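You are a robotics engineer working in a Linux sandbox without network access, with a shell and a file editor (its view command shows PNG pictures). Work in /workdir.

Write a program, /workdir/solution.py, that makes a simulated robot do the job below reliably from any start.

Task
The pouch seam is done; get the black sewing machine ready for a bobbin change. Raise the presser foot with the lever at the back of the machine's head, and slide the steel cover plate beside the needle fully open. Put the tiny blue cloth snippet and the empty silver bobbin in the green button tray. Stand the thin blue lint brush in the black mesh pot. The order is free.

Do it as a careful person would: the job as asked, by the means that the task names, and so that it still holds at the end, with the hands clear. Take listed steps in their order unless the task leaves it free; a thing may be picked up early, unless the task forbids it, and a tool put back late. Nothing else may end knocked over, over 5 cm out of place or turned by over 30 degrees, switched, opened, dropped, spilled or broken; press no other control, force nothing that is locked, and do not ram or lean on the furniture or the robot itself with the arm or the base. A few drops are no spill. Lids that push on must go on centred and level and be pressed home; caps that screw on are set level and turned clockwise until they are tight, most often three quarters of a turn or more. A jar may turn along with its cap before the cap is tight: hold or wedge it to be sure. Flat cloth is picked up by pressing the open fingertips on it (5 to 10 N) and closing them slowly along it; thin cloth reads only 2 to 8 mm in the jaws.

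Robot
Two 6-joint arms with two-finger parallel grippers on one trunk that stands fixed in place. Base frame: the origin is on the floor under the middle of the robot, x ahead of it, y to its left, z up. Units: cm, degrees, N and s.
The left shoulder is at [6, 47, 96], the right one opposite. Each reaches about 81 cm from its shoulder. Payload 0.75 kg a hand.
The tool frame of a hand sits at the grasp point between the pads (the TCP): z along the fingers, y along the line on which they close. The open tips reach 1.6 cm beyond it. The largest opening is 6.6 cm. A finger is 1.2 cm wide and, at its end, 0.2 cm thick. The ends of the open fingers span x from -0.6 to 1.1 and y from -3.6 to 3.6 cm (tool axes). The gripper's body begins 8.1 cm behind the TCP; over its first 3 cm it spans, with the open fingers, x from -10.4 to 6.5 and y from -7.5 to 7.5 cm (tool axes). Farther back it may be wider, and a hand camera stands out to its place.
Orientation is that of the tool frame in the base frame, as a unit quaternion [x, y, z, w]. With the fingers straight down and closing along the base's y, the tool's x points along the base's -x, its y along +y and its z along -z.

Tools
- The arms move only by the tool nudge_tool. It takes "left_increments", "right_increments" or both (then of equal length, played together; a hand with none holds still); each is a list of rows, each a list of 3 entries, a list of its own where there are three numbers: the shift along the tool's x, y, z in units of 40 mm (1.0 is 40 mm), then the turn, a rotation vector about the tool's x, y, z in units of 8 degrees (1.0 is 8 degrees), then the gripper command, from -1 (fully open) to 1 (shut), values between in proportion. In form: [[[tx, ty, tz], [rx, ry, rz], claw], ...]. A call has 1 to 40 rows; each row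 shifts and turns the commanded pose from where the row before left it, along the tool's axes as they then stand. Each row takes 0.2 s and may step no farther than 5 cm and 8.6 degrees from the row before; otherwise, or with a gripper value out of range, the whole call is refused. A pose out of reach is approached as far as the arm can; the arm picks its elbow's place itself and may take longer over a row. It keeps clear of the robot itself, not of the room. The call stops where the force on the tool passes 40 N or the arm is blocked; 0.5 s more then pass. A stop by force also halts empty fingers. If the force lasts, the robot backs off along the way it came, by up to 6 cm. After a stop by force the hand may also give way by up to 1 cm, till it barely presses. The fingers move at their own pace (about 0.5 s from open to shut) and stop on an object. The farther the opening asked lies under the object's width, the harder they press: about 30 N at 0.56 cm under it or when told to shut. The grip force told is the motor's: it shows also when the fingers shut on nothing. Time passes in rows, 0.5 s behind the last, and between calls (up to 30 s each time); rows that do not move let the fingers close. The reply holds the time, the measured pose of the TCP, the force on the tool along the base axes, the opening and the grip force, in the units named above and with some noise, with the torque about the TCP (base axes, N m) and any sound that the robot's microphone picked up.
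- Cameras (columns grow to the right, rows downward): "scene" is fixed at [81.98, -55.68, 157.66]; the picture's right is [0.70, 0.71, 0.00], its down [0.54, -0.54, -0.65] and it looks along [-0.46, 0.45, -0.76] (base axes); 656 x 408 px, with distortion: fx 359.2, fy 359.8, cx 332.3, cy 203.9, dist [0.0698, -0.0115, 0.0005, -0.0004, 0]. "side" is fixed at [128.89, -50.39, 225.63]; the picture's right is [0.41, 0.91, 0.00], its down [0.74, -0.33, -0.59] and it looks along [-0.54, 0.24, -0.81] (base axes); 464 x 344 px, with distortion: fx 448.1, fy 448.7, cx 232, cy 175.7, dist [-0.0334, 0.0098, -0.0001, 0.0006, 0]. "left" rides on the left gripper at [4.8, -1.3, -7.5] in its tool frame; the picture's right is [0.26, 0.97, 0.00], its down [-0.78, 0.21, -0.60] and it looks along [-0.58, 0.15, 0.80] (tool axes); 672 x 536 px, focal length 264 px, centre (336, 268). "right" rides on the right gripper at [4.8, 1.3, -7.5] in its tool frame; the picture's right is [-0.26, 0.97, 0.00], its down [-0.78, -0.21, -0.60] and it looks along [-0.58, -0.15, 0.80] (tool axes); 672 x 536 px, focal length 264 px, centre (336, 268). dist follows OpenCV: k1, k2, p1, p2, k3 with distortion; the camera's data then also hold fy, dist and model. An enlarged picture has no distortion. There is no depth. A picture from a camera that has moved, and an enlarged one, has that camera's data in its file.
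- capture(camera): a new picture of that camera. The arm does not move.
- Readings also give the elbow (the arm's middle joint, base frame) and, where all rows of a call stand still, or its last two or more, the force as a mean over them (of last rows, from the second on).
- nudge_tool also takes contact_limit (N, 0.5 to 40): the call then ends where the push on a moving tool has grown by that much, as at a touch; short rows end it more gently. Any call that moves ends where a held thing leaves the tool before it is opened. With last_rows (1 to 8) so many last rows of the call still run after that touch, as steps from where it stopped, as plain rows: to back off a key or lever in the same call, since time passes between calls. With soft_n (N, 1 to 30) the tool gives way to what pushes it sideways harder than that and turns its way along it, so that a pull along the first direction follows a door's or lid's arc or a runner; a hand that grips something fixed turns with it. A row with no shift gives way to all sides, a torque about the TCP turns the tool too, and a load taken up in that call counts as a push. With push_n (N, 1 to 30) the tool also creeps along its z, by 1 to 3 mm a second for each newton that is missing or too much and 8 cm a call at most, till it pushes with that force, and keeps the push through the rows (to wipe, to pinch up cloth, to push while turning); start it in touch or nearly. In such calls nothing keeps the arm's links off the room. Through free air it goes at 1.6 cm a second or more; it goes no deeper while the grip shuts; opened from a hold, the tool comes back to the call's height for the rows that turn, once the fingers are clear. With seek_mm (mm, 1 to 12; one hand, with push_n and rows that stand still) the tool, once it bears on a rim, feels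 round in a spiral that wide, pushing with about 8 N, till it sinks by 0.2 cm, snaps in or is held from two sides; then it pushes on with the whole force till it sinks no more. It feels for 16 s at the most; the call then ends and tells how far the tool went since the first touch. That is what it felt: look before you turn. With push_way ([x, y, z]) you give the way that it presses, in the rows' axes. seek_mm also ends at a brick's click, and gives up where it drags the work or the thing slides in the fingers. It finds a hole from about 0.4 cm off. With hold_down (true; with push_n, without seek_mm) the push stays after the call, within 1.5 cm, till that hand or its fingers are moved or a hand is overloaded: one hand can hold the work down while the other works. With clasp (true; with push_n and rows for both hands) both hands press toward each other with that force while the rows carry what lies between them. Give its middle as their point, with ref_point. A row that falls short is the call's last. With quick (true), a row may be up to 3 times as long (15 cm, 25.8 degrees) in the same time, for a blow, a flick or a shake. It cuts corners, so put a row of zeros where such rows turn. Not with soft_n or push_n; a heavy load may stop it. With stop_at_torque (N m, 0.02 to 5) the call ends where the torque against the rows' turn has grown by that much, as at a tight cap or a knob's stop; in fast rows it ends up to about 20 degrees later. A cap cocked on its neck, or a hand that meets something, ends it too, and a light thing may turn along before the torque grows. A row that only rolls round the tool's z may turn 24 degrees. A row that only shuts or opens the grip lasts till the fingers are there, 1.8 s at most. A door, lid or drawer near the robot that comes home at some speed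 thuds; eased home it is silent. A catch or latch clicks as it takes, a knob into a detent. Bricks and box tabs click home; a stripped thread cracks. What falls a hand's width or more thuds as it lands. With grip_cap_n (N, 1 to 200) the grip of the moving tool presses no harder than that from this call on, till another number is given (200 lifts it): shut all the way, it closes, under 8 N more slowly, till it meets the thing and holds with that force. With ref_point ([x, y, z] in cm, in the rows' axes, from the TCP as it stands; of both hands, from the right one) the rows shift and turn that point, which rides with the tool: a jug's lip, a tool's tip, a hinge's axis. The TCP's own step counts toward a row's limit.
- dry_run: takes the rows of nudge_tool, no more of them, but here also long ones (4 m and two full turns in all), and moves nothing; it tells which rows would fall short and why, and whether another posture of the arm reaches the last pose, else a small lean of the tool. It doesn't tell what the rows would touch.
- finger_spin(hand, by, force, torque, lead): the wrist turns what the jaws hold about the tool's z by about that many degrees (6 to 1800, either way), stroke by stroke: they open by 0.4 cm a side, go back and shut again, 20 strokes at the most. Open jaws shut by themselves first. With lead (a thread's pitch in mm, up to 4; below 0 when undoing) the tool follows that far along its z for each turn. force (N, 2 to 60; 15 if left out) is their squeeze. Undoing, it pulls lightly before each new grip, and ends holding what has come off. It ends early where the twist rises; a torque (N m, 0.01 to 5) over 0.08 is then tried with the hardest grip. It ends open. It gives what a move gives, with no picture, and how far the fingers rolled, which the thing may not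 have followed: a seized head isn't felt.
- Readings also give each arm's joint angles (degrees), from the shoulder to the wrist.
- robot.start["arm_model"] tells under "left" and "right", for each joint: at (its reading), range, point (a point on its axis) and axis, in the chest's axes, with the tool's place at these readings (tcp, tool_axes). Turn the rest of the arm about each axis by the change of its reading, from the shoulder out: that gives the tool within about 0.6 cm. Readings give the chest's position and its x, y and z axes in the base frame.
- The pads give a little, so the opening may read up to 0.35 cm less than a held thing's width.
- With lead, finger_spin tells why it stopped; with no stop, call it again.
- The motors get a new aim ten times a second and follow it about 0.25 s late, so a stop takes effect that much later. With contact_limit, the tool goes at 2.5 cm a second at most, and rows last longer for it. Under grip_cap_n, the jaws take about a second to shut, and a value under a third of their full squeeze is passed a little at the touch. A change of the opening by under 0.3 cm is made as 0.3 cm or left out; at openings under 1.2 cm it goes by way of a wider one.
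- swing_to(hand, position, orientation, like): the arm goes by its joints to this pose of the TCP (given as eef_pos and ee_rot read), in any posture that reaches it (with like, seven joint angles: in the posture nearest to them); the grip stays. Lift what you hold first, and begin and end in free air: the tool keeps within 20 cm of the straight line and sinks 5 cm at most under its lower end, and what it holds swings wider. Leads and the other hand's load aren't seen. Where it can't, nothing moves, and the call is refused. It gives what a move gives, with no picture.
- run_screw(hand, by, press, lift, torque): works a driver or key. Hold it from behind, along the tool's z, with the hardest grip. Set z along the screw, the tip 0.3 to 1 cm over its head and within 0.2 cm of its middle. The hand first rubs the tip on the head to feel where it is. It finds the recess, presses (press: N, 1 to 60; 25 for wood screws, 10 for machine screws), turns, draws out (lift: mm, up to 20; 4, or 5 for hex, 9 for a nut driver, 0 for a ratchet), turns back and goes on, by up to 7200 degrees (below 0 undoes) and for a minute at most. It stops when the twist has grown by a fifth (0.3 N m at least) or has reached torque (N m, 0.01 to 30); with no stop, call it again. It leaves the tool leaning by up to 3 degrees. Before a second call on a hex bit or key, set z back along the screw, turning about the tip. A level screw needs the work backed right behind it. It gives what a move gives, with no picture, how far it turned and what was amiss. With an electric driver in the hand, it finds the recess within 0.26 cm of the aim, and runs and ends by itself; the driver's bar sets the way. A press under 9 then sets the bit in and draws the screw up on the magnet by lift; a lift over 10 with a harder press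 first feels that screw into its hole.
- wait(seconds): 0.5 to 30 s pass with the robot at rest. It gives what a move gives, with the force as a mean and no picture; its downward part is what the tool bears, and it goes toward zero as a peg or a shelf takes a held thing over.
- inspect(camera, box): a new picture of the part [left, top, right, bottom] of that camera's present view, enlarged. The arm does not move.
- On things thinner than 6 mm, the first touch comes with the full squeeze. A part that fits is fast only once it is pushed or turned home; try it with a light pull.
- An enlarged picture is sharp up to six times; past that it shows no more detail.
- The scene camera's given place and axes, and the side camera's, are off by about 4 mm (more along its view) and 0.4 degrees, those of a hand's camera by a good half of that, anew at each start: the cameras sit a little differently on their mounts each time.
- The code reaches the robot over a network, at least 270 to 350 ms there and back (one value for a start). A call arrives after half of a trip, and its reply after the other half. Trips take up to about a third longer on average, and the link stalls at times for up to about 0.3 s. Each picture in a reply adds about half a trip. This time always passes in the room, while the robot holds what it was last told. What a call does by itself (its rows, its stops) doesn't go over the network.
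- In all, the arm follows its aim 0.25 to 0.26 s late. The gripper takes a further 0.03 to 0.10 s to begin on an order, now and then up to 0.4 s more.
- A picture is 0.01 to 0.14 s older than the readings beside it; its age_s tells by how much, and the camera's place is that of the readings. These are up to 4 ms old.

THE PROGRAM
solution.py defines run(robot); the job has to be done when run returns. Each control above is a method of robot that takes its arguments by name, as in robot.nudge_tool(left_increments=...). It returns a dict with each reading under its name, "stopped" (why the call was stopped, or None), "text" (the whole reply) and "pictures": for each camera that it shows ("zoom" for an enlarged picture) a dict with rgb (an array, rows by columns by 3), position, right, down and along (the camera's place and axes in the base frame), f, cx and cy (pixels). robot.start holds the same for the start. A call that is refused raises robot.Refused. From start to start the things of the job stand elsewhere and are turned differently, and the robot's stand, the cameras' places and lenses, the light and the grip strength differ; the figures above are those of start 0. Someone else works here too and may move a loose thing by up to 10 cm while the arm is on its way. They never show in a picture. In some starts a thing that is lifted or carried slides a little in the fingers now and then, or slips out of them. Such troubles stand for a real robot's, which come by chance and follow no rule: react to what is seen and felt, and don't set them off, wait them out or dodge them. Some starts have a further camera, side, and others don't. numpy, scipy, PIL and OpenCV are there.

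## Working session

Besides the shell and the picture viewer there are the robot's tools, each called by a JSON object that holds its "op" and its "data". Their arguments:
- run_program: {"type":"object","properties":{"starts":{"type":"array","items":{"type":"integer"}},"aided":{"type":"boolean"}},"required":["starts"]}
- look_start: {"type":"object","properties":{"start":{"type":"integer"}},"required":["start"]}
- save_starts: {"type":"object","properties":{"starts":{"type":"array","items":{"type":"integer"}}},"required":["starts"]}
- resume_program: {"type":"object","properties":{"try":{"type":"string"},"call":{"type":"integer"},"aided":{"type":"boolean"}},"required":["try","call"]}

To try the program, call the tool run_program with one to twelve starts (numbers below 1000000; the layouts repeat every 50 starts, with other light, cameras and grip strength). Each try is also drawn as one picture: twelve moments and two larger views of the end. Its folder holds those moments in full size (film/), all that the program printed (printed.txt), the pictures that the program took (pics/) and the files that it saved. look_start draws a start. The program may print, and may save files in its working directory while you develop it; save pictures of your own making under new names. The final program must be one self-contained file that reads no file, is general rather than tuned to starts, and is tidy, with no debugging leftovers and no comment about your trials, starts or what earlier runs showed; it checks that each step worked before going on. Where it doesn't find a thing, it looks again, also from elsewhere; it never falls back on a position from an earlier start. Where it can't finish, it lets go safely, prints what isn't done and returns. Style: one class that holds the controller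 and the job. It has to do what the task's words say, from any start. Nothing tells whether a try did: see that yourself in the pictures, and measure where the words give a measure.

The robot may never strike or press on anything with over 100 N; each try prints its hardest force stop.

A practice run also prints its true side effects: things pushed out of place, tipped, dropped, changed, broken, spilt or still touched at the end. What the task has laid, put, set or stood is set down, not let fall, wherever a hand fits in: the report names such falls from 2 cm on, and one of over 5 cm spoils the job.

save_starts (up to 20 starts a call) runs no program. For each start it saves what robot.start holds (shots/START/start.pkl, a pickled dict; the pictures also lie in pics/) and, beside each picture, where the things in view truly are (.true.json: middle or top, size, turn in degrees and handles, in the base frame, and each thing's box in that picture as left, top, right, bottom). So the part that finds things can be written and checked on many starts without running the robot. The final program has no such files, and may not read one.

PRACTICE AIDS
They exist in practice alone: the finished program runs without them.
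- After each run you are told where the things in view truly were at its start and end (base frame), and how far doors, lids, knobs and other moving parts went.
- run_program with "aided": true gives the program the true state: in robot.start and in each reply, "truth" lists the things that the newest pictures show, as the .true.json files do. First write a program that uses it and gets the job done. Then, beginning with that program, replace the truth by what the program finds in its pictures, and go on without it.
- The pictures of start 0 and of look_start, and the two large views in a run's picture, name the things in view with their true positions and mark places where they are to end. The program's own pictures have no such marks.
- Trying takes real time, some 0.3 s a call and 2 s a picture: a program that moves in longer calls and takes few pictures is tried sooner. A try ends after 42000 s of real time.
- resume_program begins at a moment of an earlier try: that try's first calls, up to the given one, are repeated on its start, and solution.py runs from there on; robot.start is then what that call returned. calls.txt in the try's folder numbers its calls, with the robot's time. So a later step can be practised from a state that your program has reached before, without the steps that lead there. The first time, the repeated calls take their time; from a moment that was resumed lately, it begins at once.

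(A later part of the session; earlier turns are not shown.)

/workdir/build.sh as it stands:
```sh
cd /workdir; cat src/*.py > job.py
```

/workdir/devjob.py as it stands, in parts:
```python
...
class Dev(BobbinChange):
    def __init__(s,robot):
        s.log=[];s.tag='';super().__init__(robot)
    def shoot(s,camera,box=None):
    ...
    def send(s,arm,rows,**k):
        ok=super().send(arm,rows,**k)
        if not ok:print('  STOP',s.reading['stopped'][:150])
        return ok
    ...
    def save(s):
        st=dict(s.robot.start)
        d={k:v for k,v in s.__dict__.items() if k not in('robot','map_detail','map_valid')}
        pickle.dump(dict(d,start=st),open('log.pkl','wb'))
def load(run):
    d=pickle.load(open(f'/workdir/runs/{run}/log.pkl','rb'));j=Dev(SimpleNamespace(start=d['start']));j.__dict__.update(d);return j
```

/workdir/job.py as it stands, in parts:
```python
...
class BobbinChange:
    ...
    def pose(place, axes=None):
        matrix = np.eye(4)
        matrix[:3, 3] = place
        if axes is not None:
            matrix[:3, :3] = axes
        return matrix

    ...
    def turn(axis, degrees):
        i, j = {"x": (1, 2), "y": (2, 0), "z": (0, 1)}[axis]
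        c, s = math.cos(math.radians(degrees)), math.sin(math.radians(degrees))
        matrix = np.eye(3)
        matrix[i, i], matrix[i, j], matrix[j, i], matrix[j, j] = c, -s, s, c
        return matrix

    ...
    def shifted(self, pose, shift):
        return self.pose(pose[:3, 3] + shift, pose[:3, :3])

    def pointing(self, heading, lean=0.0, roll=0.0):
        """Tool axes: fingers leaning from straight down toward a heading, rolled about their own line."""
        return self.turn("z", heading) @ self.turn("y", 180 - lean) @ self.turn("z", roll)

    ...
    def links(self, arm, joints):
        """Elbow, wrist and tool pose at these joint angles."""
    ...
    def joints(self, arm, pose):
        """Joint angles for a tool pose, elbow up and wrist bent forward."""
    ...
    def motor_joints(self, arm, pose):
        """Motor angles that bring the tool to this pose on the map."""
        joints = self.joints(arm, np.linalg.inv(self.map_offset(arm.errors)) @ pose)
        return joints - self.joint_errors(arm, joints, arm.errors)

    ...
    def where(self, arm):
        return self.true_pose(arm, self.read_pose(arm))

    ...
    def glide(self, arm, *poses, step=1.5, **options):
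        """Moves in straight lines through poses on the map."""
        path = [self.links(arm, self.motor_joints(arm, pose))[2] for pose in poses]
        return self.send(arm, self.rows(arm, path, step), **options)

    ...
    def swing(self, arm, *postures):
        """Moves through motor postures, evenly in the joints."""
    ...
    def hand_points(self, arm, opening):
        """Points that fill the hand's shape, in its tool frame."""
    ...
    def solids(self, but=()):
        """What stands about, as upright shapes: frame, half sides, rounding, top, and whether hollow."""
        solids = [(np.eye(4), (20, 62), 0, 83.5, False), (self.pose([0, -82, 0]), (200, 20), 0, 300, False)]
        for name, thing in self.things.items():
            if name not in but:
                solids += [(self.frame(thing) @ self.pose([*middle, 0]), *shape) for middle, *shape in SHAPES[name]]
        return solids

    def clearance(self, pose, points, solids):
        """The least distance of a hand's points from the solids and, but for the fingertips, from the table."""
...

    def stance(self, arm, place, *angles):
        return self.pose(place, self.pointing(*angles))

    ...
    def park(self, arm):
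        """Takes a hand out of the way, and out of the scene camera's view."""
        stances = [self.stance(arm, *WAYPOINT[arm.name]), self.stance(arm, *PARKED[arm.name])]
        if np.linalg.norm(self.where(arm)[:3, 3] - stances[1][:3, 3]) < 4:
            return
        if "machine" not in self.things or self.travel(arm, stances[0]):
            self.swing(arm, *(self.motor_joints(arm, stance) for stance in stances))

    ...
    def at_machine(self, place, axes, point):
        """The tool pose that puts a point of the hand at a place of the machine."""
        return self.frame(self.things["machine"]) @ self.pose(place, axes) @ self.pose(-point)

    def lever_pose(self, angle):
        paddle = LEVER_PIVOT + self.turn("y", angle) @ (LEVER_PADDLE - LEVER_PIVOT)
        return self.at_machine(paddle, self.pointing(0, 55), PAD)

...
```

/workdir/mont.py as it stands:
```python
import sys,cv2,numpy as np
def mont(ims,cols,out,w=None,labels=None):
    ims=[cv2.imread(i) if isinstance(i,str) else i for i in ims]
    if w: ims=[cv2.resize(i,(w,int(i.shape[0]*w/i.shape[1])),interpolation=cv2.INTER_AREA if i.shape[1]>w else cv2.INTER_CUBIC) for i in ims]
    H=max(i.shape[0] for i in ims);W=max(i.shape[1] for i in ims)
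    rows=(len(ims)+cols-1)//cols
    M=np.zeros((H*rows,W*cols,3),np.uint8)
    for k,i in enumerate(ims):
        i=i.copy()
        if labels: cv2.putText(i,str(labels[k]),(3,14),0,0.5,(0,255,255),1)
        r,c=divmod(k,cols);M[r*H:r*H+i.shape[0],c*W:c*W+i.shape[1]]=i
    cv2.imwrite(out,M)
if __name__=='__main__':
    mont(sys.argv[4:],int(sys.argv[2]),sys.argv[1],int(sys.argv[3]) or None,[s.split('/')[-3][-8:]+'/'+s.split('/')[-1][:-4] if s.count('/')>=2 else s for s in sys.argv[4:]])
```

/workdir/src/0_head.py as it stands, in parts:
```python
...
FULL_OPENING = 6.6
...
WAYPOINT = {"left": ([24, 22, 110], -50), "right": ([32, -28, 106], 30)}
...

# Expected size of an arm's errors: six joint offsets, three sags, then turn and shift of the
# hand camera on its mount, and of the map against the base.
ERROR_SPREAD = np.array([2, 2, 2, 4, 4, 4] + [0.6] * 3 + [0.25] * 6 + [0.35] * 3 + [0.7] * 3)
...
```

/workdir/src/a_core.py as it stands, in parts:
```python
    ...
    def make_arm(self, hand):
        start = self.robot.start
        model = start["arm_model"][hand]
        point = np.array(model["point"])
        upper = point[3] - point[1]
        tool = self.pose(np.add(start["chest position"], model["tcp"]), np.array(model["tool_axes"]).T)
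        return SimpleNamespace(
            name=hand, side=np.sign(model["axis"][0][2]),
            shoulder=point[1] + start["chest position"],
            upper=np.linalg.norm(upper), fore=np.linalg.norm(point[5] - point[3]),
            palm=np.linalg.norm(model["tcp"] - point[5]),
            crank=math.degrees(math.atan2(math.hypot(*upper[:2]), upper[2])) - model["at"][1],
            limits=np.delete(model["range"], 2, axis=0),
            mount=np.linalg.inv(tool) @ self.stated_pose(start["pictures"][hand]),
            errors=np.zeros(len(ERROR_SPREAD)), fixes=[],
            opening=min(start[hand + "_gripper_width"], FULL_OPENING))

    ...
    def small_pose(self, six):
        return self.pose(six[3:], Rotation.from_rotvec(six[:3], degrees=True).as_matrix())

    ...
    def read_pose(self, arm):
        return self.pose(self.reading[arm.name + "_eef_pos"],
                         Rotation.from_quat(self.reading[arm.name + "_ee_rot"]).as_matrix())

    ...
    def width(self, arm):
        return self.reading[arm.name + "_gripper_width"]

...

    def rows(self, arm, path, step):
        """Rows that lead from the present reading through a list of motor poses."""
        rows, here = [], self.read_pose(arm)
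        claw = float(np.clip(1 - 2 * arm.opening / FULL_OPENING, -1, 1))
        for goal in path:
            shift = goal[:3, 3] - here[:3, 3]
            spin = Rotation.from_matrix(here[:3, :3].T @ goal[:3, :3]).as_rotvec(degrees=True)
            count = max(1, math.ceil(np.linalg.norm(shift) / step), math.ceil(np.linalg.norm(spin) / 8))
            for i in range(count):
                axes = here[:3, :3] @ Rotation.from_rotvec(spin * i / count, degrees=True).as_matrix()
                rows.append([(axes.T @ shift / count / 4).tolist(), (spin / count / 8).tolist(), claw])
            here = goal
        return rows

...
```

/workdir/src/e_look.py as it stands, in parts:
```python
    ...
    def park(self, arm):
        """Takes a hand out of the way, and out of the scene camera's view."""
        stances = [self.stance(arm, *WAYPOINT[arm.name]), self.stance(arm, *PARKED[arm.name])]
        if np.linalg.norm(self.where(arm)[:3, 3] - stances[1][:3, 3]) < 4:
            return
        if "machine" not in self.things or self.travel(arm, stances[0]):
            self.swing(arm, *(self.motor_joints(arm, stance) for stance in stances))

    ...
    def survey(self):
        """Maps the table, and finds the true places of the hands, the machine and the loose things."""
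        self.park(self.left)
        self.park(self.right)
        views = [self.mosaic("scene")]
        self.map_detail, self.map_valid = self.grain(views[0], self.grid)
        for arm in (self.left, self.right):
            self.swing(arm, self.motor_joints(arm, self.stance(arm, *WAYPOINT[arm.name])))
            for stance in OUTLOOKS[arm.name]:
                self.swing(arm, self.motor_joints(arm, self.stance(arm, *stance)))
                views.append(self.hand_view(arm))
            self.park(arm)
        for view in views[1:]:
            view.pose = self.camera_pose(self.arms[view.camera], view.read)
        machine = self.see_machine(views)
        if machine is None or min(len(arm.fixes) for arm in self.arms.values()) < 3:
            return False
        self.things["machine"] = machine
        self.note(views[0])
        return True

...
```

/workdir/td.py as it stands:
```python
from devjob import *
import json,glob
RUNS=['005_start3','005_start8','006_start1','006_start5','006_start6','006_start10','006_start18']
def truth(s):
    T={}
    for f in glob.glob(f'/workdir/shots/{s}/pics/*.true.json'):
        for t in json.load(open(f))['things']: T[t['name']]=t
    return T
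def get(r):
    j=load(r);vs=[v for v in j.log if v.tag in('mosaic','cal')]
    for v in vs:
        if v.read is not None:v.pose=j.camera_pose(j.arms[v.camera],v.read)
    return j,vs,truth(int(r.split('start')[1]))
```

```bash
cd /workdir; python3 - <<'E'
from td import *
from mont import mont
j=load('008_start0')
vs=[v for v in j.log if v.tag in('bobbin','snippet')]
mont([v.rgb[...,::-1] for v in vs],5,'v/a.png',400,labels=list(range(len(vs))))
L=j.left
start=j.lever_pose(80)@j.pose([0,0,-4.5]);goal=j.at_machine([-1, -7, BED_TOP + 14], j.turn("x", 15) @ j.pointing(0, 5), TIP)
pts=j.hand_points(L,6.6);sol=j.solids()
for p in(start,goal):
    print([round(j.clearance(j.shifted(p,[0,0,l]),pts,sol),1) for l in (0,3,8,12,17)],j.motor_joints(L,p),np.linalg.norm(p[:3,3]-20*p[:3,2]-L.shoulder))
E
```

```text
[np.float64(3.9), np.float64(5.5), np.float64(6.0), np.float64(6.9), np.float64(9.9)] [ 74.13  10.7  123.25 -72.68  53.05 121.72] 34.677932216531666
[np.float64(4.0), np.float64(4.4), np.float64(5.4), np.float64(8.0), np.float64(12.4)] [ 54.27  64.68  11.49 -14.46 109.97  47.43] 63.32049893188931
```

View /workdir/v/a.png

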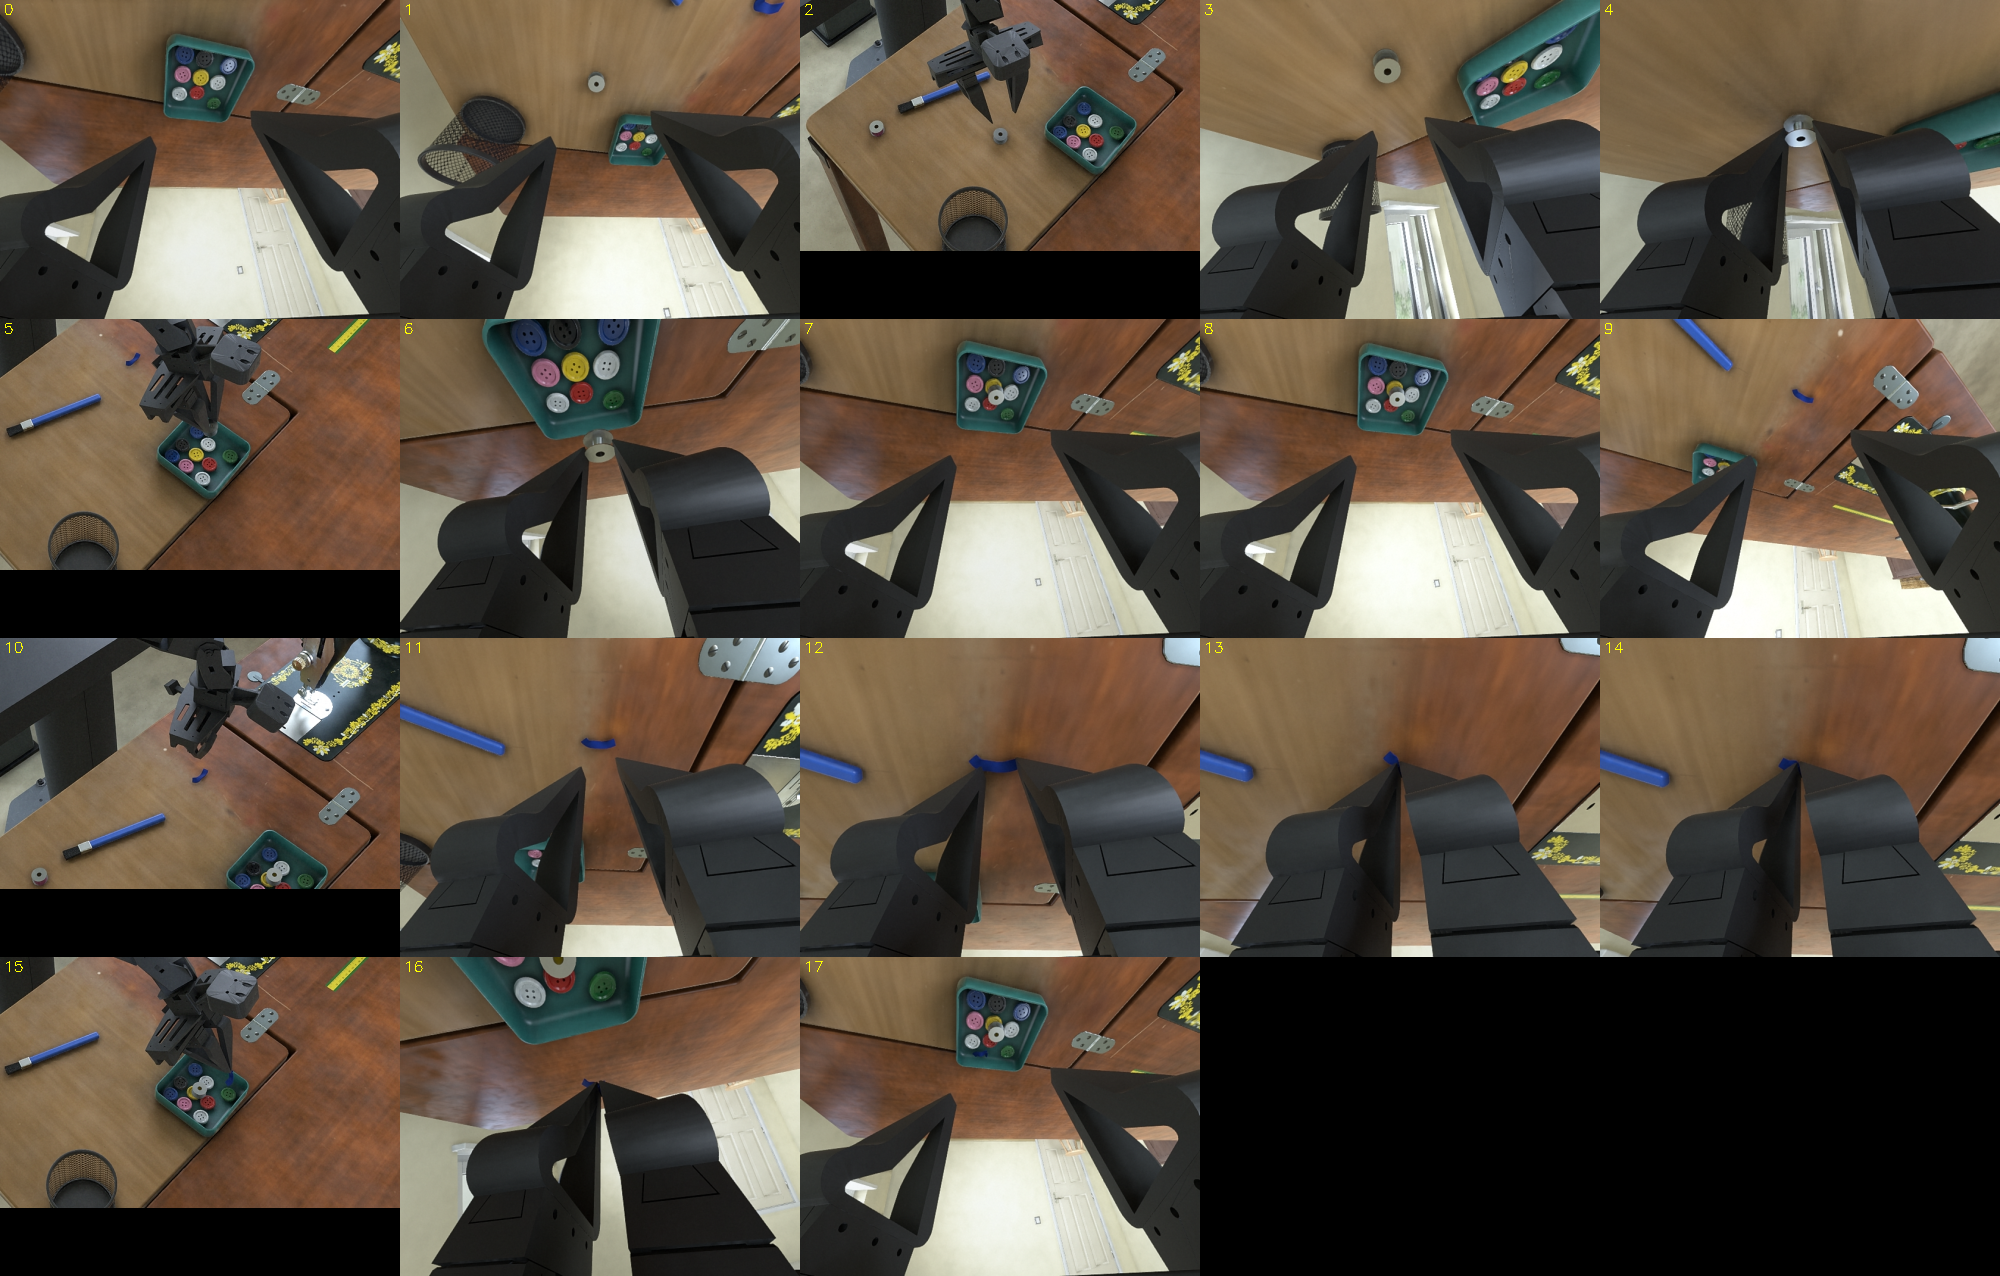

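```bash
cd /workdir; python3 - <<'E'
s=open('devjob.py').read()
s=s.replace("s.log=[];s.tag='';","s.log=[];s.moves=[];s.tag='';")
s=s.replace("        ok=super().send(arm,rows,**k)\n","        slim=lambda:{k:x for k,x in s.reading.items() if k not in('pictures','text','truth','arm_model')}\n        r0=slim();ok=super().send(arm,rows,**k);s.moves.append((arm.name,rows,k,r0,slim(),s.tag))\n")
open('devjob.py','w').write(s)
E
cat > solution.py <<'E'
import sys; sys.path.insert(0,'/workdir')
from devjob import *
def run(robot):
    j=Dev(robot);L,R=j.left,j.right
    rng=np.random.default_rng(0)
    j.park(L)
    for st in [([32,-24,104],20),([50,-14,96],35,30),([40,-10,96],40,0),([56,-6,94],40,45),([42,-22,96],-60,30)]:
        j.swing(R,j.motor_joints(R,j.stance(R,*st)))
        j.tag='small'
        for d in ([0,0,-3],[0,0,-1],[0,0,2],[0,0,2],[1.5,0,0],[-2,0,0],[0,1.5,0],[0,-2,0],[0,0,-.5],[0,0,0],[0,0,-1],[.3,.3,0],[-.3,-.3,0]):
            j.glide(R,j.shifted(j.where(R),d),step=1)
        j.tag=''
    j.save()
E
```

```text
(no output)
```

{"op": "run_program", "data": {"starts": [0,1]}}

```text
start 0: the program ran to its end; ended at 103 s after 71 calls; force stops 0; side effects: none; picture: runs/009_start0/film.png
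truly, at the start (base frame, cm): presser foot lever middle [39.9, 15.3, 83.9], turned to -0.0 degrees (shut 0.0, open 80.0); slide plate middle [45.0, 10.6, 75.9], slid to 0.0 (shut 0.0, open 5.2); cloth snippet middle [42.2, -7.9, 76.0], its own corners [[42.8, -8.7, 75.8], [42.5, -6.6, 75.8], [41.7, -6.5, 76.0], [41.8, -9.0, 76.2]], 100% lying open; button tray middle [61.1, -13.5, 77.1], turned 4.0 degrees; empty bobbin middle [52.5, -23.2, 76.4], turned 135.0 degrees; lint brush middle [41.2, -23.8, 76.2], turned -110.0 degrees; pen pot middle [61.2, -36.8, 80.7], turned -178.0 degrees; foot pressure screw middle [43.2, 15.4, 95.6], turned to 0.0 degrees (shut -180.0, open 180.0); thread take-up lever middle [45.0, 13.7, 92.0], slid to -0.0 (shut -3.5, open 1.2); thread tension dial middle [43.1, 12.8, 86.1], turned to 0.0 degrees (shut -120.0, open 120.0); needle bar middle [44.6, 15.1, 86.5], slid to 0.77 (shut -0.3, open 2.9); presser foot middle [43.4, 15.0, 81.6], slid to -0.0 (shut 0.0, open 1.0); navy thread spool middle [45.0, 36.8, 96.8], turned 90.0 degrees; bobbin winder lever middle [41.9, 41.2, 95.4], turned to 0.0 degrees (shut 0.0, open 50.0); winder spindle middle [46.2, 40.8, 95.0], turned to 0.0 degrees (shut 0.0, open 360.0); hand wheel middle [45.0, 46.9, 90.3], turned to -0.0 degrees (shut 0.0, open 360.0)
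truly, at the end (base frame, cm): presser foot lever middle [39.9, 15.3, 83.9], turned to -0.0 degrees (shut 0.0, open 80.0); slide plate middle [45.0, 10.6, 75.9], slid to 0.0 (shut 0.0, open 5.2); cloth snippet middle [42.2, -7.9, 76.0], its own corners [[42.8, -8.7, 75.8], [42.5, -6.6, 75.8], [41.7, -6.5, 76.0], [41.8, -9.0, 76.2]], 100% lying open; button tray middle [61.1, -13.5, 77.1], turned 4.0 degrees; empty bobbin middle [52.5, -23.2, 76.4], turned 135.0 degrees; lint brush middle [41.2, -23.8, 76.2], turned -110.0 degrees; pen pot middle [61.2, -36.8, 80.7], turned -178.0 degrees; table leaf middle [47.9, -20.1, 74.9], turned to -0.0 degrees (shut 0.0, open 119.0); pink bobbin middle [39.0, -35.2, 76.4], turned 90.0 degrees; button middle [58.1, -16.6, 76.4], turned -1.0 degrees; button middle [58.0, -14.2, 76.4], turned 110.0 degrees; button middle [60.5, -16.4, 76.4], turned 36.0 degrees; button middle [58.1, -11.0, 76.4], turned -139.0 degrees; button middle [60.4, -14.0, 76.4], turned 147.0 degrees; button middle [60.5, -11.5, 76.4], turned -102.0 degrees; button middle [63.4, -16.2, 76.4], turned 73.0 degrees
truly, parts that move: presser foot lever turns from 0 (shut) to 80 (open) degrees: -0 at the start, -0 to -0 on the way, -0 at the end; slide plate slides from 0 (shut) to 52 (open) mm: 0 at the start, 0 to 0 on the way, 0 at the end; foot pressure screw turns from -180 (shut) to 180 (open) degrees: 0 at the start, 0 to 0 on the way, 0 at the end; thread take-up lever slides from -35 (shut) to 12 (open) mm: -0 at the start, -0 to -0 on the way, -0 at the end; thread tension dial turns from -120 (shut) to 120 (open) degrees: 0 at the start, 0 to 0 on the way, 0 at the end; needle bar slides from -3 (shut) to 29 (open) mm: 7.7 at the start, 7.7 to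 7.7 on the way, 7.7 at the end; presser foot slides from 0 (shut) to 10 (open) mm: -0 at the start, -0 to -0 on the way, -0 at the end; bobbin winder lever turns from 0 (shut) to 50 (open) degrees: 0 at the start, 0 to 0 on the way, 0 at the end

start 1: the program ran to its end; ended at 102 s after 71 calls; force stops 0; side effects: none; picture: runs/009_start1/film.png
truly, at the start (base frame, cm): presser foot lever middle [34.9, 20.3, 83.9], turned to -0.0 degrees (shut 0.0, open 80.0); slide plate middle [40.0, 15.6, 75.9], slid to 0.0 (shut 0.0, open 5.2); cloth snippet middle [37.2, -2.9, 76.0], its own corners [[37.8, -3.7, 75.8], [37.5, -1.6, 75.8], [36.7, -1.5, 76.0], [36.8, -4.0, 76.2]], 100% lying open; button tray middle [53.8, -1.6, 77.1], turned 140.0 degrees; empty bobbin middle [40.2, -9.1, 76.4], turned 68.0 degrees; lint brush middle [39.9, -15.8, 76.2], turned -24.0 degrees; pen pot middle [37.3, -31.5, 80.7], turned -118.0 degrees; foot pressure screw middle [38.2, 20.4, 95.6], turned to 0.0 degrees (shut -180.0, open 180.0); thread take-up lever middle [40.0, 18.7, 92.0], slid to -0.0 (shut -3.5, open 1.2); thread tension dial middle [38.1, 17.8, 86.1], turned to 0.0 degrees (shut -120.0, open 120.0); needle bar middle [39.6, 20.1, 86.5], slid to 0.77 (shut -0.3, open 2.9); presser foot middle [38.4, 20.0, 81.6], slid to -0.0 (shut 0.0, open 1.0); navy thread spool middle [40.0, 41.8, 96.8], turned 90.0 degrees; bobbin winder lever middle [36.9, 46.2, 95.4], turned to 0.0 degrees (shut 0.0, open 50.0); winder spindle middle [41.2, 45.8, 95.0], turned to 0.0 degrees (shut 0.0, open 360.0); pink bobbin middle [27.1, -25.0, 76.4], turned 90.0 degrees
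truly, at the end (base frame, cm): presser foot lever middle [34.9, 20.3, 83.9], turned to -0.0 degrees (shut 0.0, open 80.0); slide plate middle [40.0, 15.6, 75.9], slid to 0.0 (shut 0.0, open 5.2); cloth snippet middle [37.2, -2.9, 76.0], its own corners [[37.8, -3.7, 75.8], [37.5, -1.6, 75.8], [36.7, -1.5, 76.0], [36.8, -4.0, 76.2]], 100% lying open; button tray middle [53.8, -1.6, 77.1], turned 140.0 degrees; empty bobbin middle [40.2, -9.1, 76.4], turned 68.0 degrees; lint brush middle [39.9, -15.8, 76.2], turned -24.0 degrees; pen pot middle [37.3, -31.5, 80.7], turned -118.0 degrees; table leaf middle [42.9, -15.1, 74.9], turned to -0.0 degrees (shut 0.0, open 119.0); pink bobbin middle [27.1, -25.0, 76.4], turned 90.0 degrees; button middle [54.3, -5.5, 76.4], turned -3.0 degrees; button middle [52.8, -3.4, 76.4], turned 34.0 degrees; button middle [49.8, -1.6, 76.4], turned 71.0 degrees; button middle [56.5, -3.2, 76.4], turned -114.0 degrees; button middle [54.6, -1.7, 76.4], turned -77.0 degrees; button middle [52.9, -0.3, 76.4], turned -40.0 degrees; button middle [58.1, -1.4, 76.5], turned 135.0 degrees
truly, parts that move: presser foot lever turns from 0 (shut) to 80 (open) degrees: -0 at the start, -0 to -0 on the way, -0 at the end; slide plate slides from 0 (shut) to 52 (open) mm: 0 at the start, 0 to 0 on the way, 0 at the end; foot pressure screw turns from -180 (shut) to 180 (open) degrees: 0 at the start, 0 to 0 on the way, 0 at the end; thread take-up lever slides from -35 (shut) to 12 (open) mm: -0 at the start, -0 to -0 on the way, -0 at the end; thread tension dial turns from -120 (shut) to 120 (open) degrees: 0 at the start, 0 to 0 on the way, 0 at the end; needle bar slides from -3 (shut) to 29 (open) mm: 7.7 at the start, 7.7 to 7.7 on the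 way, 7.7 at the end; presser foot slides from 0 (shut) to 10 (open) mm: -0 at the start, -0 to -0 on the way, -0 at the end; bobbin winder lever turns from 0 (shut) to 50 (open) degrees: 0 at the start, 0 to 0 on the way, 0 at the end
```

```bash
cd /workdir; cat > tf.py <<'E'
from devjob import *
def rp(j,r,h):return j.pose(r[h+'_eef_pos'],Rotation.from_quat(r[h+'_ee_rot']).as_matrix())
def jac(j,arm,q):
    J=np.zeros((6,6));T=j.links(arm,q)[2]
    for i in range(6):
        d=q.copy();d[i]+=1e-3;U=j.links(arm,d)[2]
        J[:3,i]=(U[:3,3]-T[:3,3])/100/np.radians(1e-3);J[3:,i]=Rotation.from_matrix(U[:3,:3]@T[:3,:3].T).as_rotvec()/np.radians(1e-3)
    return J
def table(run,h='right'):
    j=load(run);arm=j.arms[h];cmd=None;out=[]
    for name,rows,k,r0,r1,tag in j.moves:
        if name!=h:continue
        if cmd is None:cmd=rp(j,r0,h)
        c0=j.joints(arm,cmd)
        for t,r,c in rows:cmd=cmd@j.pose(np.array(t)*4,Rotation.from_rotvec(np.array(r)*8,degrees=True).as_matrix())
        q0,q1=j.joints(arm,rp(j,r0,h)),j.joints(arm,rp(j,r1,h));c1=j.joints(arm,cmd)
        tau=-jac(j,arm,q1).T@np.r_[r1[h+'_force'],r1[h+'_wrist_torque']]
        out.append((c1-c0,q1-q0,c1-q1,tau,q1,cmd[:3,3]-rp(j,r1,h)[:3,3]))
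    return j,out
if __name__=='__main__':
    j,out=table(sys.argv[1])
    np.set_printoptions(precision=1,suppress=True,linewidth=250,formatter={'float':lambda x:'%5.1f'%x})
    for dc,dq,lag,tau,q,e in out[int(sys.argv[2]):int(sys.argv[3])]:print('dq',dq,'lag',lag,'tau',tau,'e',e)
    L=np.array([o[2] for o in out]);T=np.array([o[3] for o in out])
    for i in range(6):
        p=np.polyfit(T[:,i],L[:,i],1);print(i,'deg/Nm %.2f off %.2f res %.2f'%(p[0],p[1],np.std(L[:,i]-np.polyval(p,T[:,i]))),'lag range %.1f %.1f'%(L[:,i].min(),L[:,i].max()))
E
python3 tf.py 009_start0 14 43; python3 tf.py 009_start1 0 0
```

```text
dq [ -3.8  22.5 -14.2  -1.3 -38.5 -18.2] lag [  0.0   0.5  -0.2  -0.9  -0.7   0.6] tau [  0.1  -1.1  -5.6  -0.0  -3.7   0.0] e [  0.3   0.0  -0.2]
dq [ -0.0   2.1   2.0  -0.3  -5.0   0.4] lag [  0.0   0.3   0.9  -0.7  -0.6   0.4] tau [  0.2   3.2   3.1   0.0   0.9  -0.0] e [ -0.1  -0.3  -0.8]
dq [  0.0   0.7   1.0  -0.1  -1.9   0.1] lag [  0.0   0.3   0.8  -0.7  -0.4   0.4] tau [  0.3   3.3   3.3   0.0   1.0  -0.1] e [ -0.1  -0.3  -0.7]
dq [ -0.1   0.0  -0.8   0.2   2.6  -0.2] lag [  0.1  -1.0  -0.4  -0.7   0.3   0.4] tau [ -0.4  -3.0  -4.1  -0.1  -1.6   0.0] e [  0.2   0.0   1.2]
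dq [  0.0  -0.3  -2.0  -0.1   3.4   0.2] lag [  0.1  -2.0  -0.4  -0.5   0.2   0.1] tau [ -0.4  -5.3  -3.7  -0.1  -0.7   0.0] e [  0.2   0.1   2.2]
dq [ -1.0  -0.0  -3.4   0.8   1.2  -1.5] lag [ -0.1   0.3  -0.7  -0.4   0.3  -0.0] tau [ -0.4  -1.9  -6.0  -0.0  -3.3   0.0] e [  0.3  -0.0   0.1]
dq [  1.2  -0.9   3.7  -0.8  -1.1   1.7] lag [  0.3  -1.8   0.4  -0.7  -0.3   0.5] tau [  0.4   0.1   5.6   0.0   3.5  -0.1] e [ -0.1   0.0   1.5]
dq [  1.5  -0.1  -1.9  -1.2   0.7   2.1] lag [  0.3  -0.0  -0.4  -0.6   0.1   0.4] tau [  0.6  -2.3  -5.7  -0.0  -2.9  -0.1] e [  0.0   0.2   0.3]
dq [ -1.8  -0.3   2.5   1.4  -0.9  -2.5] lag [  0.1  -2.1   0.7  -0.6  -0.4   0.2] tau [ -0.8  -0.1   5.5  -0.1   3.4   0.0] e [ -0.1  -0.2   1.5]
dq [ -0.0  -0.0   0.3  -0.0  -0.6  -0.0] lag [  0.1  -1.7   0.9  -0.6  -0.6   0.3] tau [  0.3   0.5   4.7   0.1   2.7  -0.0] e [ -0.2  -0.2   1.1]
dq [  0.0  -0.1   0.2  -0.1  -0.3  -0.0] lag [  0.1  -1.6   0.7  -0.6  -0.2   0.3] tau [ -0.6   0.9   5.2  -0.1   2.9   0.0] e [ -0.1  -0.2   1.1]
dq [ -0.0  -0.0   0.7   0.0  -1.3  -0.0] lag [  0.1  -0.9   1.0  -0.6  -0.6   0.4] tau [ -0.1   1.5   4.2   0.0   2.1  -0.0] e [ -0.2  -0.2   0.4]
dq [ -0.0  -0.0  -0.0   0.1  -0.1  -0.1] lag [  0.2  -0.2  -0.2  -0.8  -0.0   0.6] tau [  0.3  -1.9  -5.1   0.0  -2.6  -0.0] e [  0.1   0.1   0.3]
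dq [  0.0   0.0   0.2  -0.1  -0.1   0.1] lag [  0.1  -0.9   0.8  -0.6  -0.4   0.4] tau [ -0.2   2.0   4.7  -0.0   2.2   0.0] e [ -0.1  -0.2   0.4]
dq [ 10.2   8.2 -22.2   1.0  42.8   4.2] lag [  0.2   0.5  -0.5  -0.1   0.5   0.3] tau [  0.0  -2.7  -6.6  -0.1  -4.1  -0.0] e [ -0.0   0.1  -0.2]
dq [  0.1   1.0   3.4  -0.1  -4.7   0.1] lag [  0.0   0.4   0.4  -0.1  -0.0   0.3] tau [  0.0   3.3   2.8  -0.1   0.5  -0.0] e [ -0.1  -0.2  -0.6]
dq [ -0.0   0.5   1.0  -0.0  -1.5  -0.0] lag [  0.0   0.3   0.7  -0.1  -0.2   0.3] tau [  0.2   2.6   2.4  -0.0   0.4  -0.0] e [ -0.2  -0.2  -0.7]
dq [  0.0  -0.0  -1.5  -0.0   2.7   0.0] lag [  0.0  -0.4  -0.4  -0.0   0.4   0.3] tau [  0.2  -3.0  -5.6  -0.0  -2.9   0.0] e [  0.0   0.0   0.5]
dq [ -0.0  -0.0  -2.6   0.1   3.4   0.0] lag [  0.1  -0.9  -0.6  -0.2   0.5   0.2] tau [ -0.1  -3.8  -4.3  -0.1  -1.5   0.0] e [  0.1   0.1   1.1]
dq [ -1.1   0.9  -4.1  -0.1   1.8  -1.1] lag [ -0.1   0.6  -0.6  -0.1   0.4   0.1] tau [ -0.3  -2.5  -6.7  -0.2  -4.4  -0.0] e [  0.2   0.0  -0.2]
dq [  1.3  -0.6   4.0   0.1  -1.5   1.2] lag [  0.2  -2.0   0.6  -0.2  -0.3   0.5] tau [ -0.1   1.2   6.8  -0.1   5.0   0.0] e [ -0.2  -0.0   1.4]
dq [  1.3  -0.1  -3.2  -0.2   1.2   1.3] lag [  0.1   0.6  -0.7  -0.1   0.3   0.4] tau [  0.1  -2.5  -6.9  -0.1  -4.6  -0.0] e [  0.0   0.2  -0.2]
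dq [ -1.1  -0.9   4.5  -0.0  -1.8  -0.9] lag [ -0.3  -1.9   0.6  -0.0  -0.2  -0.2] tau [  0.1   0.9   6.6  -0.1   4.9  -0.1] e [  0.1  -0.3   1.4]
dq [ -0.1   0.0   0.8  -0.0  -0.8  -0.1] lag [ -0.2  -1.8   0.5  -0.0  -0.2  -0.1] tau [ -0.3   1.1   6.4  -0.2   4.6  -0.0] e [  0.1  -0.2   1.3]
dq [ -0.0  -0.0   0.0  -0.0  -0.0  -0.0] lag [ -0.2  -1.8   0.4  -0.0  -0.2  -0.1] tau [ -0.3  -0.1   3.7  -0.2   3.0  -0.1] e [  0.1  -0.2   1.3]
dq [ -0.0  -0.0   0.8   0.0  -1.5  -0.0] lag [ -0.2  -1.4   0.9  -0.1  -0.4  -0.0] tau [ -0.4   1.3   5.4  -0.2   3.6   0.0] e [ -0.0  -0.3   0.7]
dq [ -0.1  -0.0  -0.4  -0.0   0.1  -0.1] lag [ -0.2  -0.5  -0.3  -0.0   0.1   0.0] tau [  0.2  -3.2  -5.0  -0.0  -2.3  -0.0] e [  0.2  -0.0   0.5]
dq [ -0.0  -0.0   0.7   0.1  -0.3  -0.0] lag [ -0.1  -1.4   0.6  -0.1  -0.2   0.1] tau [ -0.4   1.1   5.4  -0.2   3.7  -0.0] e [ -0.0  -0.2   0.9]
dq [ -8.7   3.4   2.9   2.6 -52.9 -10.1] lag [  0.0   0.2   0.8  -0.7  -0.8   0.6] tau [ -0.6   4.0   3.3  -0.0   1.1   0.0] e [ -0.0  -0.2  -0.6]
0 deg/Nm 0.06 off 0.07 res 0.16 lag range -0.3 0.5
1 deg/Nm 0.06 off -0.69 res 0.90 lag range -2.5 0.8
2 deg/Nm 0.11 off 0.04 res 0.26 lag range -0.8 1.0
3 deg/Nm -0.17 off -0.44 res 0.28 lag range -1.1 -0.0
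4 deg/Nm -0.06 off 0.04 res 0.31 lag range -0.8 0.8
5 deg/Nm 1.32 off 0.30 res 0.21 lag range -0.2 0.9
0 deg/Nm 0.10 off 0.04 res 0.13 lag range -0.2 0.4
1 deg/Nm 0.10 off -0.67 res 0.86 lag range -2.4 0.9
2 deg/Nm 0.12 off 0.25 res 0.34 lag range -0.8 1.6
3 deg/Nm -0.11 off -0.34 res 0.24 lag range -0.9 -0.0
4 deg/Nm -0.07 off -0.21 res 0.34 lag range -1.0 0.6
5 deg/Nm 2.23 off 0.19 res 0.31 lag range -0.4 0.9
```

```bash
cd /workdir; python3 - <<'E'
s=open('src/a_core.py').read()
a=s.index('    def rows(')
s=s[:a]+'''    def rows(self, arm, path):
        """Rows that lead the commanded pose through a list of poses, from the first on."""
        rows, claw = [], self.claw(arm.opening)
        for here, goal in zip(path, path[1:]):
            shift = goal[:3, 3] - here[:3, 3]
            spin = Rotation.from_matrix(here[:3, :3].T @ goal[:3, :3]).as_rotvec(degrees=True)
            count = max(1, math.ceil(np.linalg.norm(shift) / 4.8), math.ceil(np.linalg.norm(spin) / 8.3))
            for i in range(count):
                axes = here[:3, :3] @ Rotation.from_rotvec(spin * i / count, degrees=True).as_matrix()
                rows.append([(axes.T @ shift / count / 4).tolist(), (spin / count / 8).tolist(), claw])
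        return rows

    @staticmethod
    def claw(opening):
        return float(np.clip(1 - 2 * opening / FULL_OPENING, -1, 1))

    def send(self, arm, rows, **options):
        """Plays rows; False if the robot stopped them."""
        for first in range(0, len(rows), 40):
            self.reading = self.robot.nudge_tool(**{arm.name + "_increments": rows[first:first + 40]}, **options)
            if self.reading["stopped"]:
                arm.lead[:] = 0
                return False
        return True

    def follow(self, arm, postures, **options):
        """Moves through motor postures, each joint's command running ahead by the lag of its friction."""
        postures = [self.joints(arm, self.read_pose(arm)), *postures]
        leads = [arm.lead]
        for before, after in zip(postures, postures[1:]):
            leads.append(np.clip(leads[-1] + (after - before) / 0.06, -1, 1))
        path = [self.links(arm, posture + lead * arm.lag)[2] for posture, lead in zip(postures, leads)]
        arm.lead = leads[-1]
        if not self.send(arm, self.rows(arm, path), **options):
            return False
        if not options:
            short = postures[-1] - self.joints(arm, self.read_pose(arm))
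            learned = arm.lag + 0.08 * (leads[-1] - leads[0]) * np.clip(short + 0.15 * arm.lag * -leads[-1], -1, 1)
            arm.lag = np.clip(learned, 0.3 * FRICTION_LAG, 1.6 * FRICTION_LAG)
        return True

    def glide(self, arm, *poses, step=1.5, **options):
        """Moves in straight lines through poses on the map, this far in each row."""
        postures, here = [], self.where(arm)
        for goal in poses:
            shift = goal[:3, 3] - here[:3, 3]
            spin = Rotation.from_matrix(here[:3, :3].T @ goal[:3, :3]).as_rotvec(degrees=True)
            count = max(1, math.ceil(np.linalg.norm(shift) / step), math.ceil(np.linalg.norm(spin) / 7))
            postures += [self.motor_joints(arm, self.shifted(here, share * shift) @ self.small_pose(np.r_[share * spin, 0, 0, 0]))
                         for share in np.arange(1, count + 1) / count]
            here = goal
        return self.follow(arm, postures, **options)

    def settle(self, arm, pose, within=0.12, step=1.0, tries=5):
        """Moves to a pose, and corrects what friction and sag leave."""
        for _ in range(tries):
            if np.linalg.norm(self.where(arm)[:3, 3] - pose[:3, 3]) < within:
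                break
            self.glide(arm, pose, step=step)
        return np.linalg.norm(self.where(arm)[:3, 3] - pose[:3, 3]) < within + 0.4

    def swing(self, arm, *poses):
        """Moves through poses on the map, evenly in the joints."""
        here, postures = self.joints(arm, self.read_pose(arm)), []
        for goal in (self.motor_joints(arm, pose) for pose in poses):
            way = np.linalg.norm(self.links(arm, goal)[2][:3, 3] - self.links(arm, here)[2][:3, 3])
            count = max(1, math.ceil(np.abs(goal - here).max() / 6), math.ceil(way / 3))
            postures += list(np.linspace(here, goal, count + 1)[1:])
            here = goal
        return self.follow(arm, postures)

    def jaws(self, arm, *openings, **options):
        """Takes the fingers through these openings, a row for each, and gives the width that they end at."""
        arm.opening = openings[-1]
        self.send(arm, [[[0, 0, 0], [0, 0, 0], self.claw(opening)] for opening in openings], **options)
        return self.width(arm)
'''
s=s.replace("errors=np.zeros(len(ERROR_SPREAD)), fixes=[],","errors=np.zeros(len(ERROR_SPREAD)), fixes=[], lag=FRICTION_LAG.copy(), lead=np.zeros(6),")
open('src/a_core.py','w').write(s)
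s=open('src/0_head.py').read()
s=s.replace('''# Expected size''','''# How far each joint stays behind its command, for its friction.
FRICTION_LAG = np.array([0.13, 1.05, 0.55, 0.1, 0.35, 0.15])

# Expected size''')
open('src/0_head.py','w').write(s)
s=open('src/e_look.py').read()
s=s.replace("self.swing(arm, *(self.motor_joints(arm, stance) for stance in stances))","self.swing(arm, *stances)")
s=s.replace("self.swing(arm, self.motor_joints(arm, self.stance(arm, *WAYPOINT[arm.name])))","self.swing(arm, self.stance(arm, *WAYPOINT[arm.name]))")
s=s.replace("self.swing(arm, self.motor_joints(arm, self.stance(arm, *stance)))","self.swing(arm, self.stance(arm, *stance))")
open('src/e_look.py','w').write(s)
E
sed -i 's/self.stance(arm, /self.stance(/g; s/def stance(self, arm, /def stance(self, /' src/*.py; sh build.sh
cat > solution.py <<'E'
import sys; sys.path.insert(0,'/workdir')
from devjob import *
def run(robot):
    j=Dev(robot);L,R=j.left,j.right
    j.park(L)
    for st in [([32,-24,104],20),([50,-14,96],35,30),([40,-10,96],40,0),([56,-6,94],40,45),([42,-22,96],-60,30)]:
        j.swing(R,j.stance(*st));o=[np.linalg.norm(j.where(R)[:3,3]-st[0])]
        for d in ([0,0,-3],[0,0,-1],[0,0,2],[0,0,2],[1.5,0,0],[-2,0,0],[0,1.5,0],[0,-2,0],[0,0,-.5],[0,0,-1],[.3,.3,0],[-.3,-.3,0]):
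            g=j.shifted(j.where(R),d);j.glide(R,g,step=1);o.append(np.linalg.norm(j.where(R)[:3,3]-g[:3,3]))
        print(np.array(o),R.lag)
    j.save()
E
```

```text
(no output)
```

{"op": "run_program", "data": {"starts": [2]}}

```text
start 2: the program ran to its end; ended at 91 s after 66 calls; force stops 0; side effects: none; picture: runs/010_start2/film.png
truly, at the start (base frame, cm): presser foot lever middle [39.9, 15.3, 83.9], turned to -0.0 degrees (shut 0.0, open 80.0); slide plate middle [45.0, 10.6, 75.9], slid to 0.0 (shut 0.0, open 5.2); cloth snippet middle [42.2, -7.9, 76.0], its own corners [[42.8, -8.7, 75.8], [42.5, -6.6, 75.8], [41.7, -6.5, 76.0], [41.8, -9.0, 76.2]], 100% lying open; button tray middle [58.7, -14.3, 77.1], turned -2.0 degrees; empty bobbin middle [49.9, -22.6, 76.4], turned -148.0 degrees; lint brush middle [39.2, -21.8, 76.2], turned -90.0 degrees; pen pot middle [60.8, -36.4, 80.7], turned 49.0 degrees; foot pressure screw middle [43.2, 15.4, 95.6], turned to 0.0 degrees (shut -180.0, open 180.0); thread take-up lever middle [45.0, 13.7, 92.0], slid to -0.0 (shut -3.5, open 1.2); thread tension dial middle [43.1, 12.8, 86.1], turned to 0.0 degrees (shut -120.0, open 120.0); needle bar middle [44.6, 15.1, 86.5], slid to 0.77 (shut -0.3, open 2.9); presser foot middle [43.4, 15.0, 81.6], slid to -0.0 (shut 0.0, open 1.0); navy thread spool middle [45.0, 36.8, 96.8], turned 90.0 degrees; pink bobbin middle [33.2, -30.0, 76.4], turned 90.0 degrees; bobbin winder lever middle [41.9, 41.2, 95.4], turned to 0.0 degrees (shut 0.0, open 50.0); winder spindle middle [46.2, 40.8, 95.0], turned to 0.0 degrees (shut 0.0, open 360.0)
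truly, at the end (base frame, cm): presser foot lever middle [39.9, 15.3, 83.9], turned to -0.0 degrees (shut 0.0, open 80.0); slide plate middle [45.0, 10.6, 75.9], slid to 0.0 (shut 0.0, open 5.2); cloth snippet middle [42.2, -7.9, 76.0], its own corners [[42.8, -8.7, 75.8], [42.5, -6.6, 75.8], [41.7, -6.5, 76.0], [41.8, -9.0, 76.2]], 100% lying open; button tray middle [58.7, -14.3, 77.1], turned -2.0 degrees; empty bobbin middle [49.9, -22.6, 76.4], turned -148.0 degrees; lint brush middle [39.2, -21.8, 76.2], turned -90.0 degrees; pen pot middle [60.8, -36.4, 80.7], turned 49.0 degrees; table leaf middle [47.9, -20.1, 74.9], turned to -0.0 degrees (shut 0.0, open 119.0); pink bobbin middle [33.2, -30.0, 76.4], turned 90.0 degrees; button middle [55.4, -17.1, 76.4], turned -7.0 degrees; button middle [55.5, -14.7, 76.4], turned 104.0 degrees; button middle [57.8, -17.1, 76.4], turned 30.0 degrees; button middle [55.9, -11.5, 76.4], turned -145.0 degrees; button middle [57.9, -14.7, 76.4], turned 141.0 degrees; button middle [58.4, -12.2, 76.4], turned -108.0 degrees; button middle [60.7, -17.3, 76.4], turned 67.0 degrees
truly, parts that move: presser foot lever turns from 0 (shut) to 80 (open) degrees: -0 at the start, -0 to -0 on the way, -0 at the end; slide plate slides from 0 (shut) to 52 (open) mm: 0 at the start, 0 to 0 on the way, 0 at the end; foot pressure screw turns from -180 (shut) to 180 (open) degrees: 0 at the start, 0 to 0 on the way, 0 at the end; thread take-up lever slides from -35 (shut) to 12 (open) mm: -0 at the start, -0 to -0 on the way, -0 at the end; thread tension dial turns from -120 (shut) to 120 (open) degrees: 0 at the start, 0 to 0 on the way, 0 at the end; needle bar slides from -3 (shut) to 29 (open) mm: 7.7 at the start, 7.7 to 7.7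 on the way, 7.7 at the end; presser foot slides from 0 (shut) to 10 (open) mm: -0 at the start, -0 to -0 on the way, -0 at the end; bobbin winder lever turns from 0 (shut) to 50 (open) degrees: 0 at the start, 0 to 0 on the way, 0 at the end
[0.08 0.23 0.08 0.15 0.05 0.12 0.26 0.06 0.18 0.15 0.12 0.09 0.13] [0.18 0.92 0.48 0.11 0.24 0.21]
[0.17 0.18 0.14 0.63 0.06 0.38 0.31 0.34 0.12 0.14 0.08 0.15 0.21] [0.15 1.14 0.55 0.04 0.3  0.04]
[0.33 0.19 0.09 0.35 0.09 0.08 0.27 0.12 0.08 0.12 0.08 0.13 0.12] [0.15 1.15 0.43 0.07 0.15 0.07]
[0.31 0.3  0.15 0.37 0.05 0.28 0.11 0.06 0.26 0.15 0.07 0.26 0.16] [0.15 1.32 0.61 0.03 0.3  0.04]
[0.25 0.36 0.04 0.45 0.16 0.14 0.19 0.15 0.24 0.2  0.13 0.11 0.15] [0.14 1.13 0.58 0.15 0.35 0.09]
```

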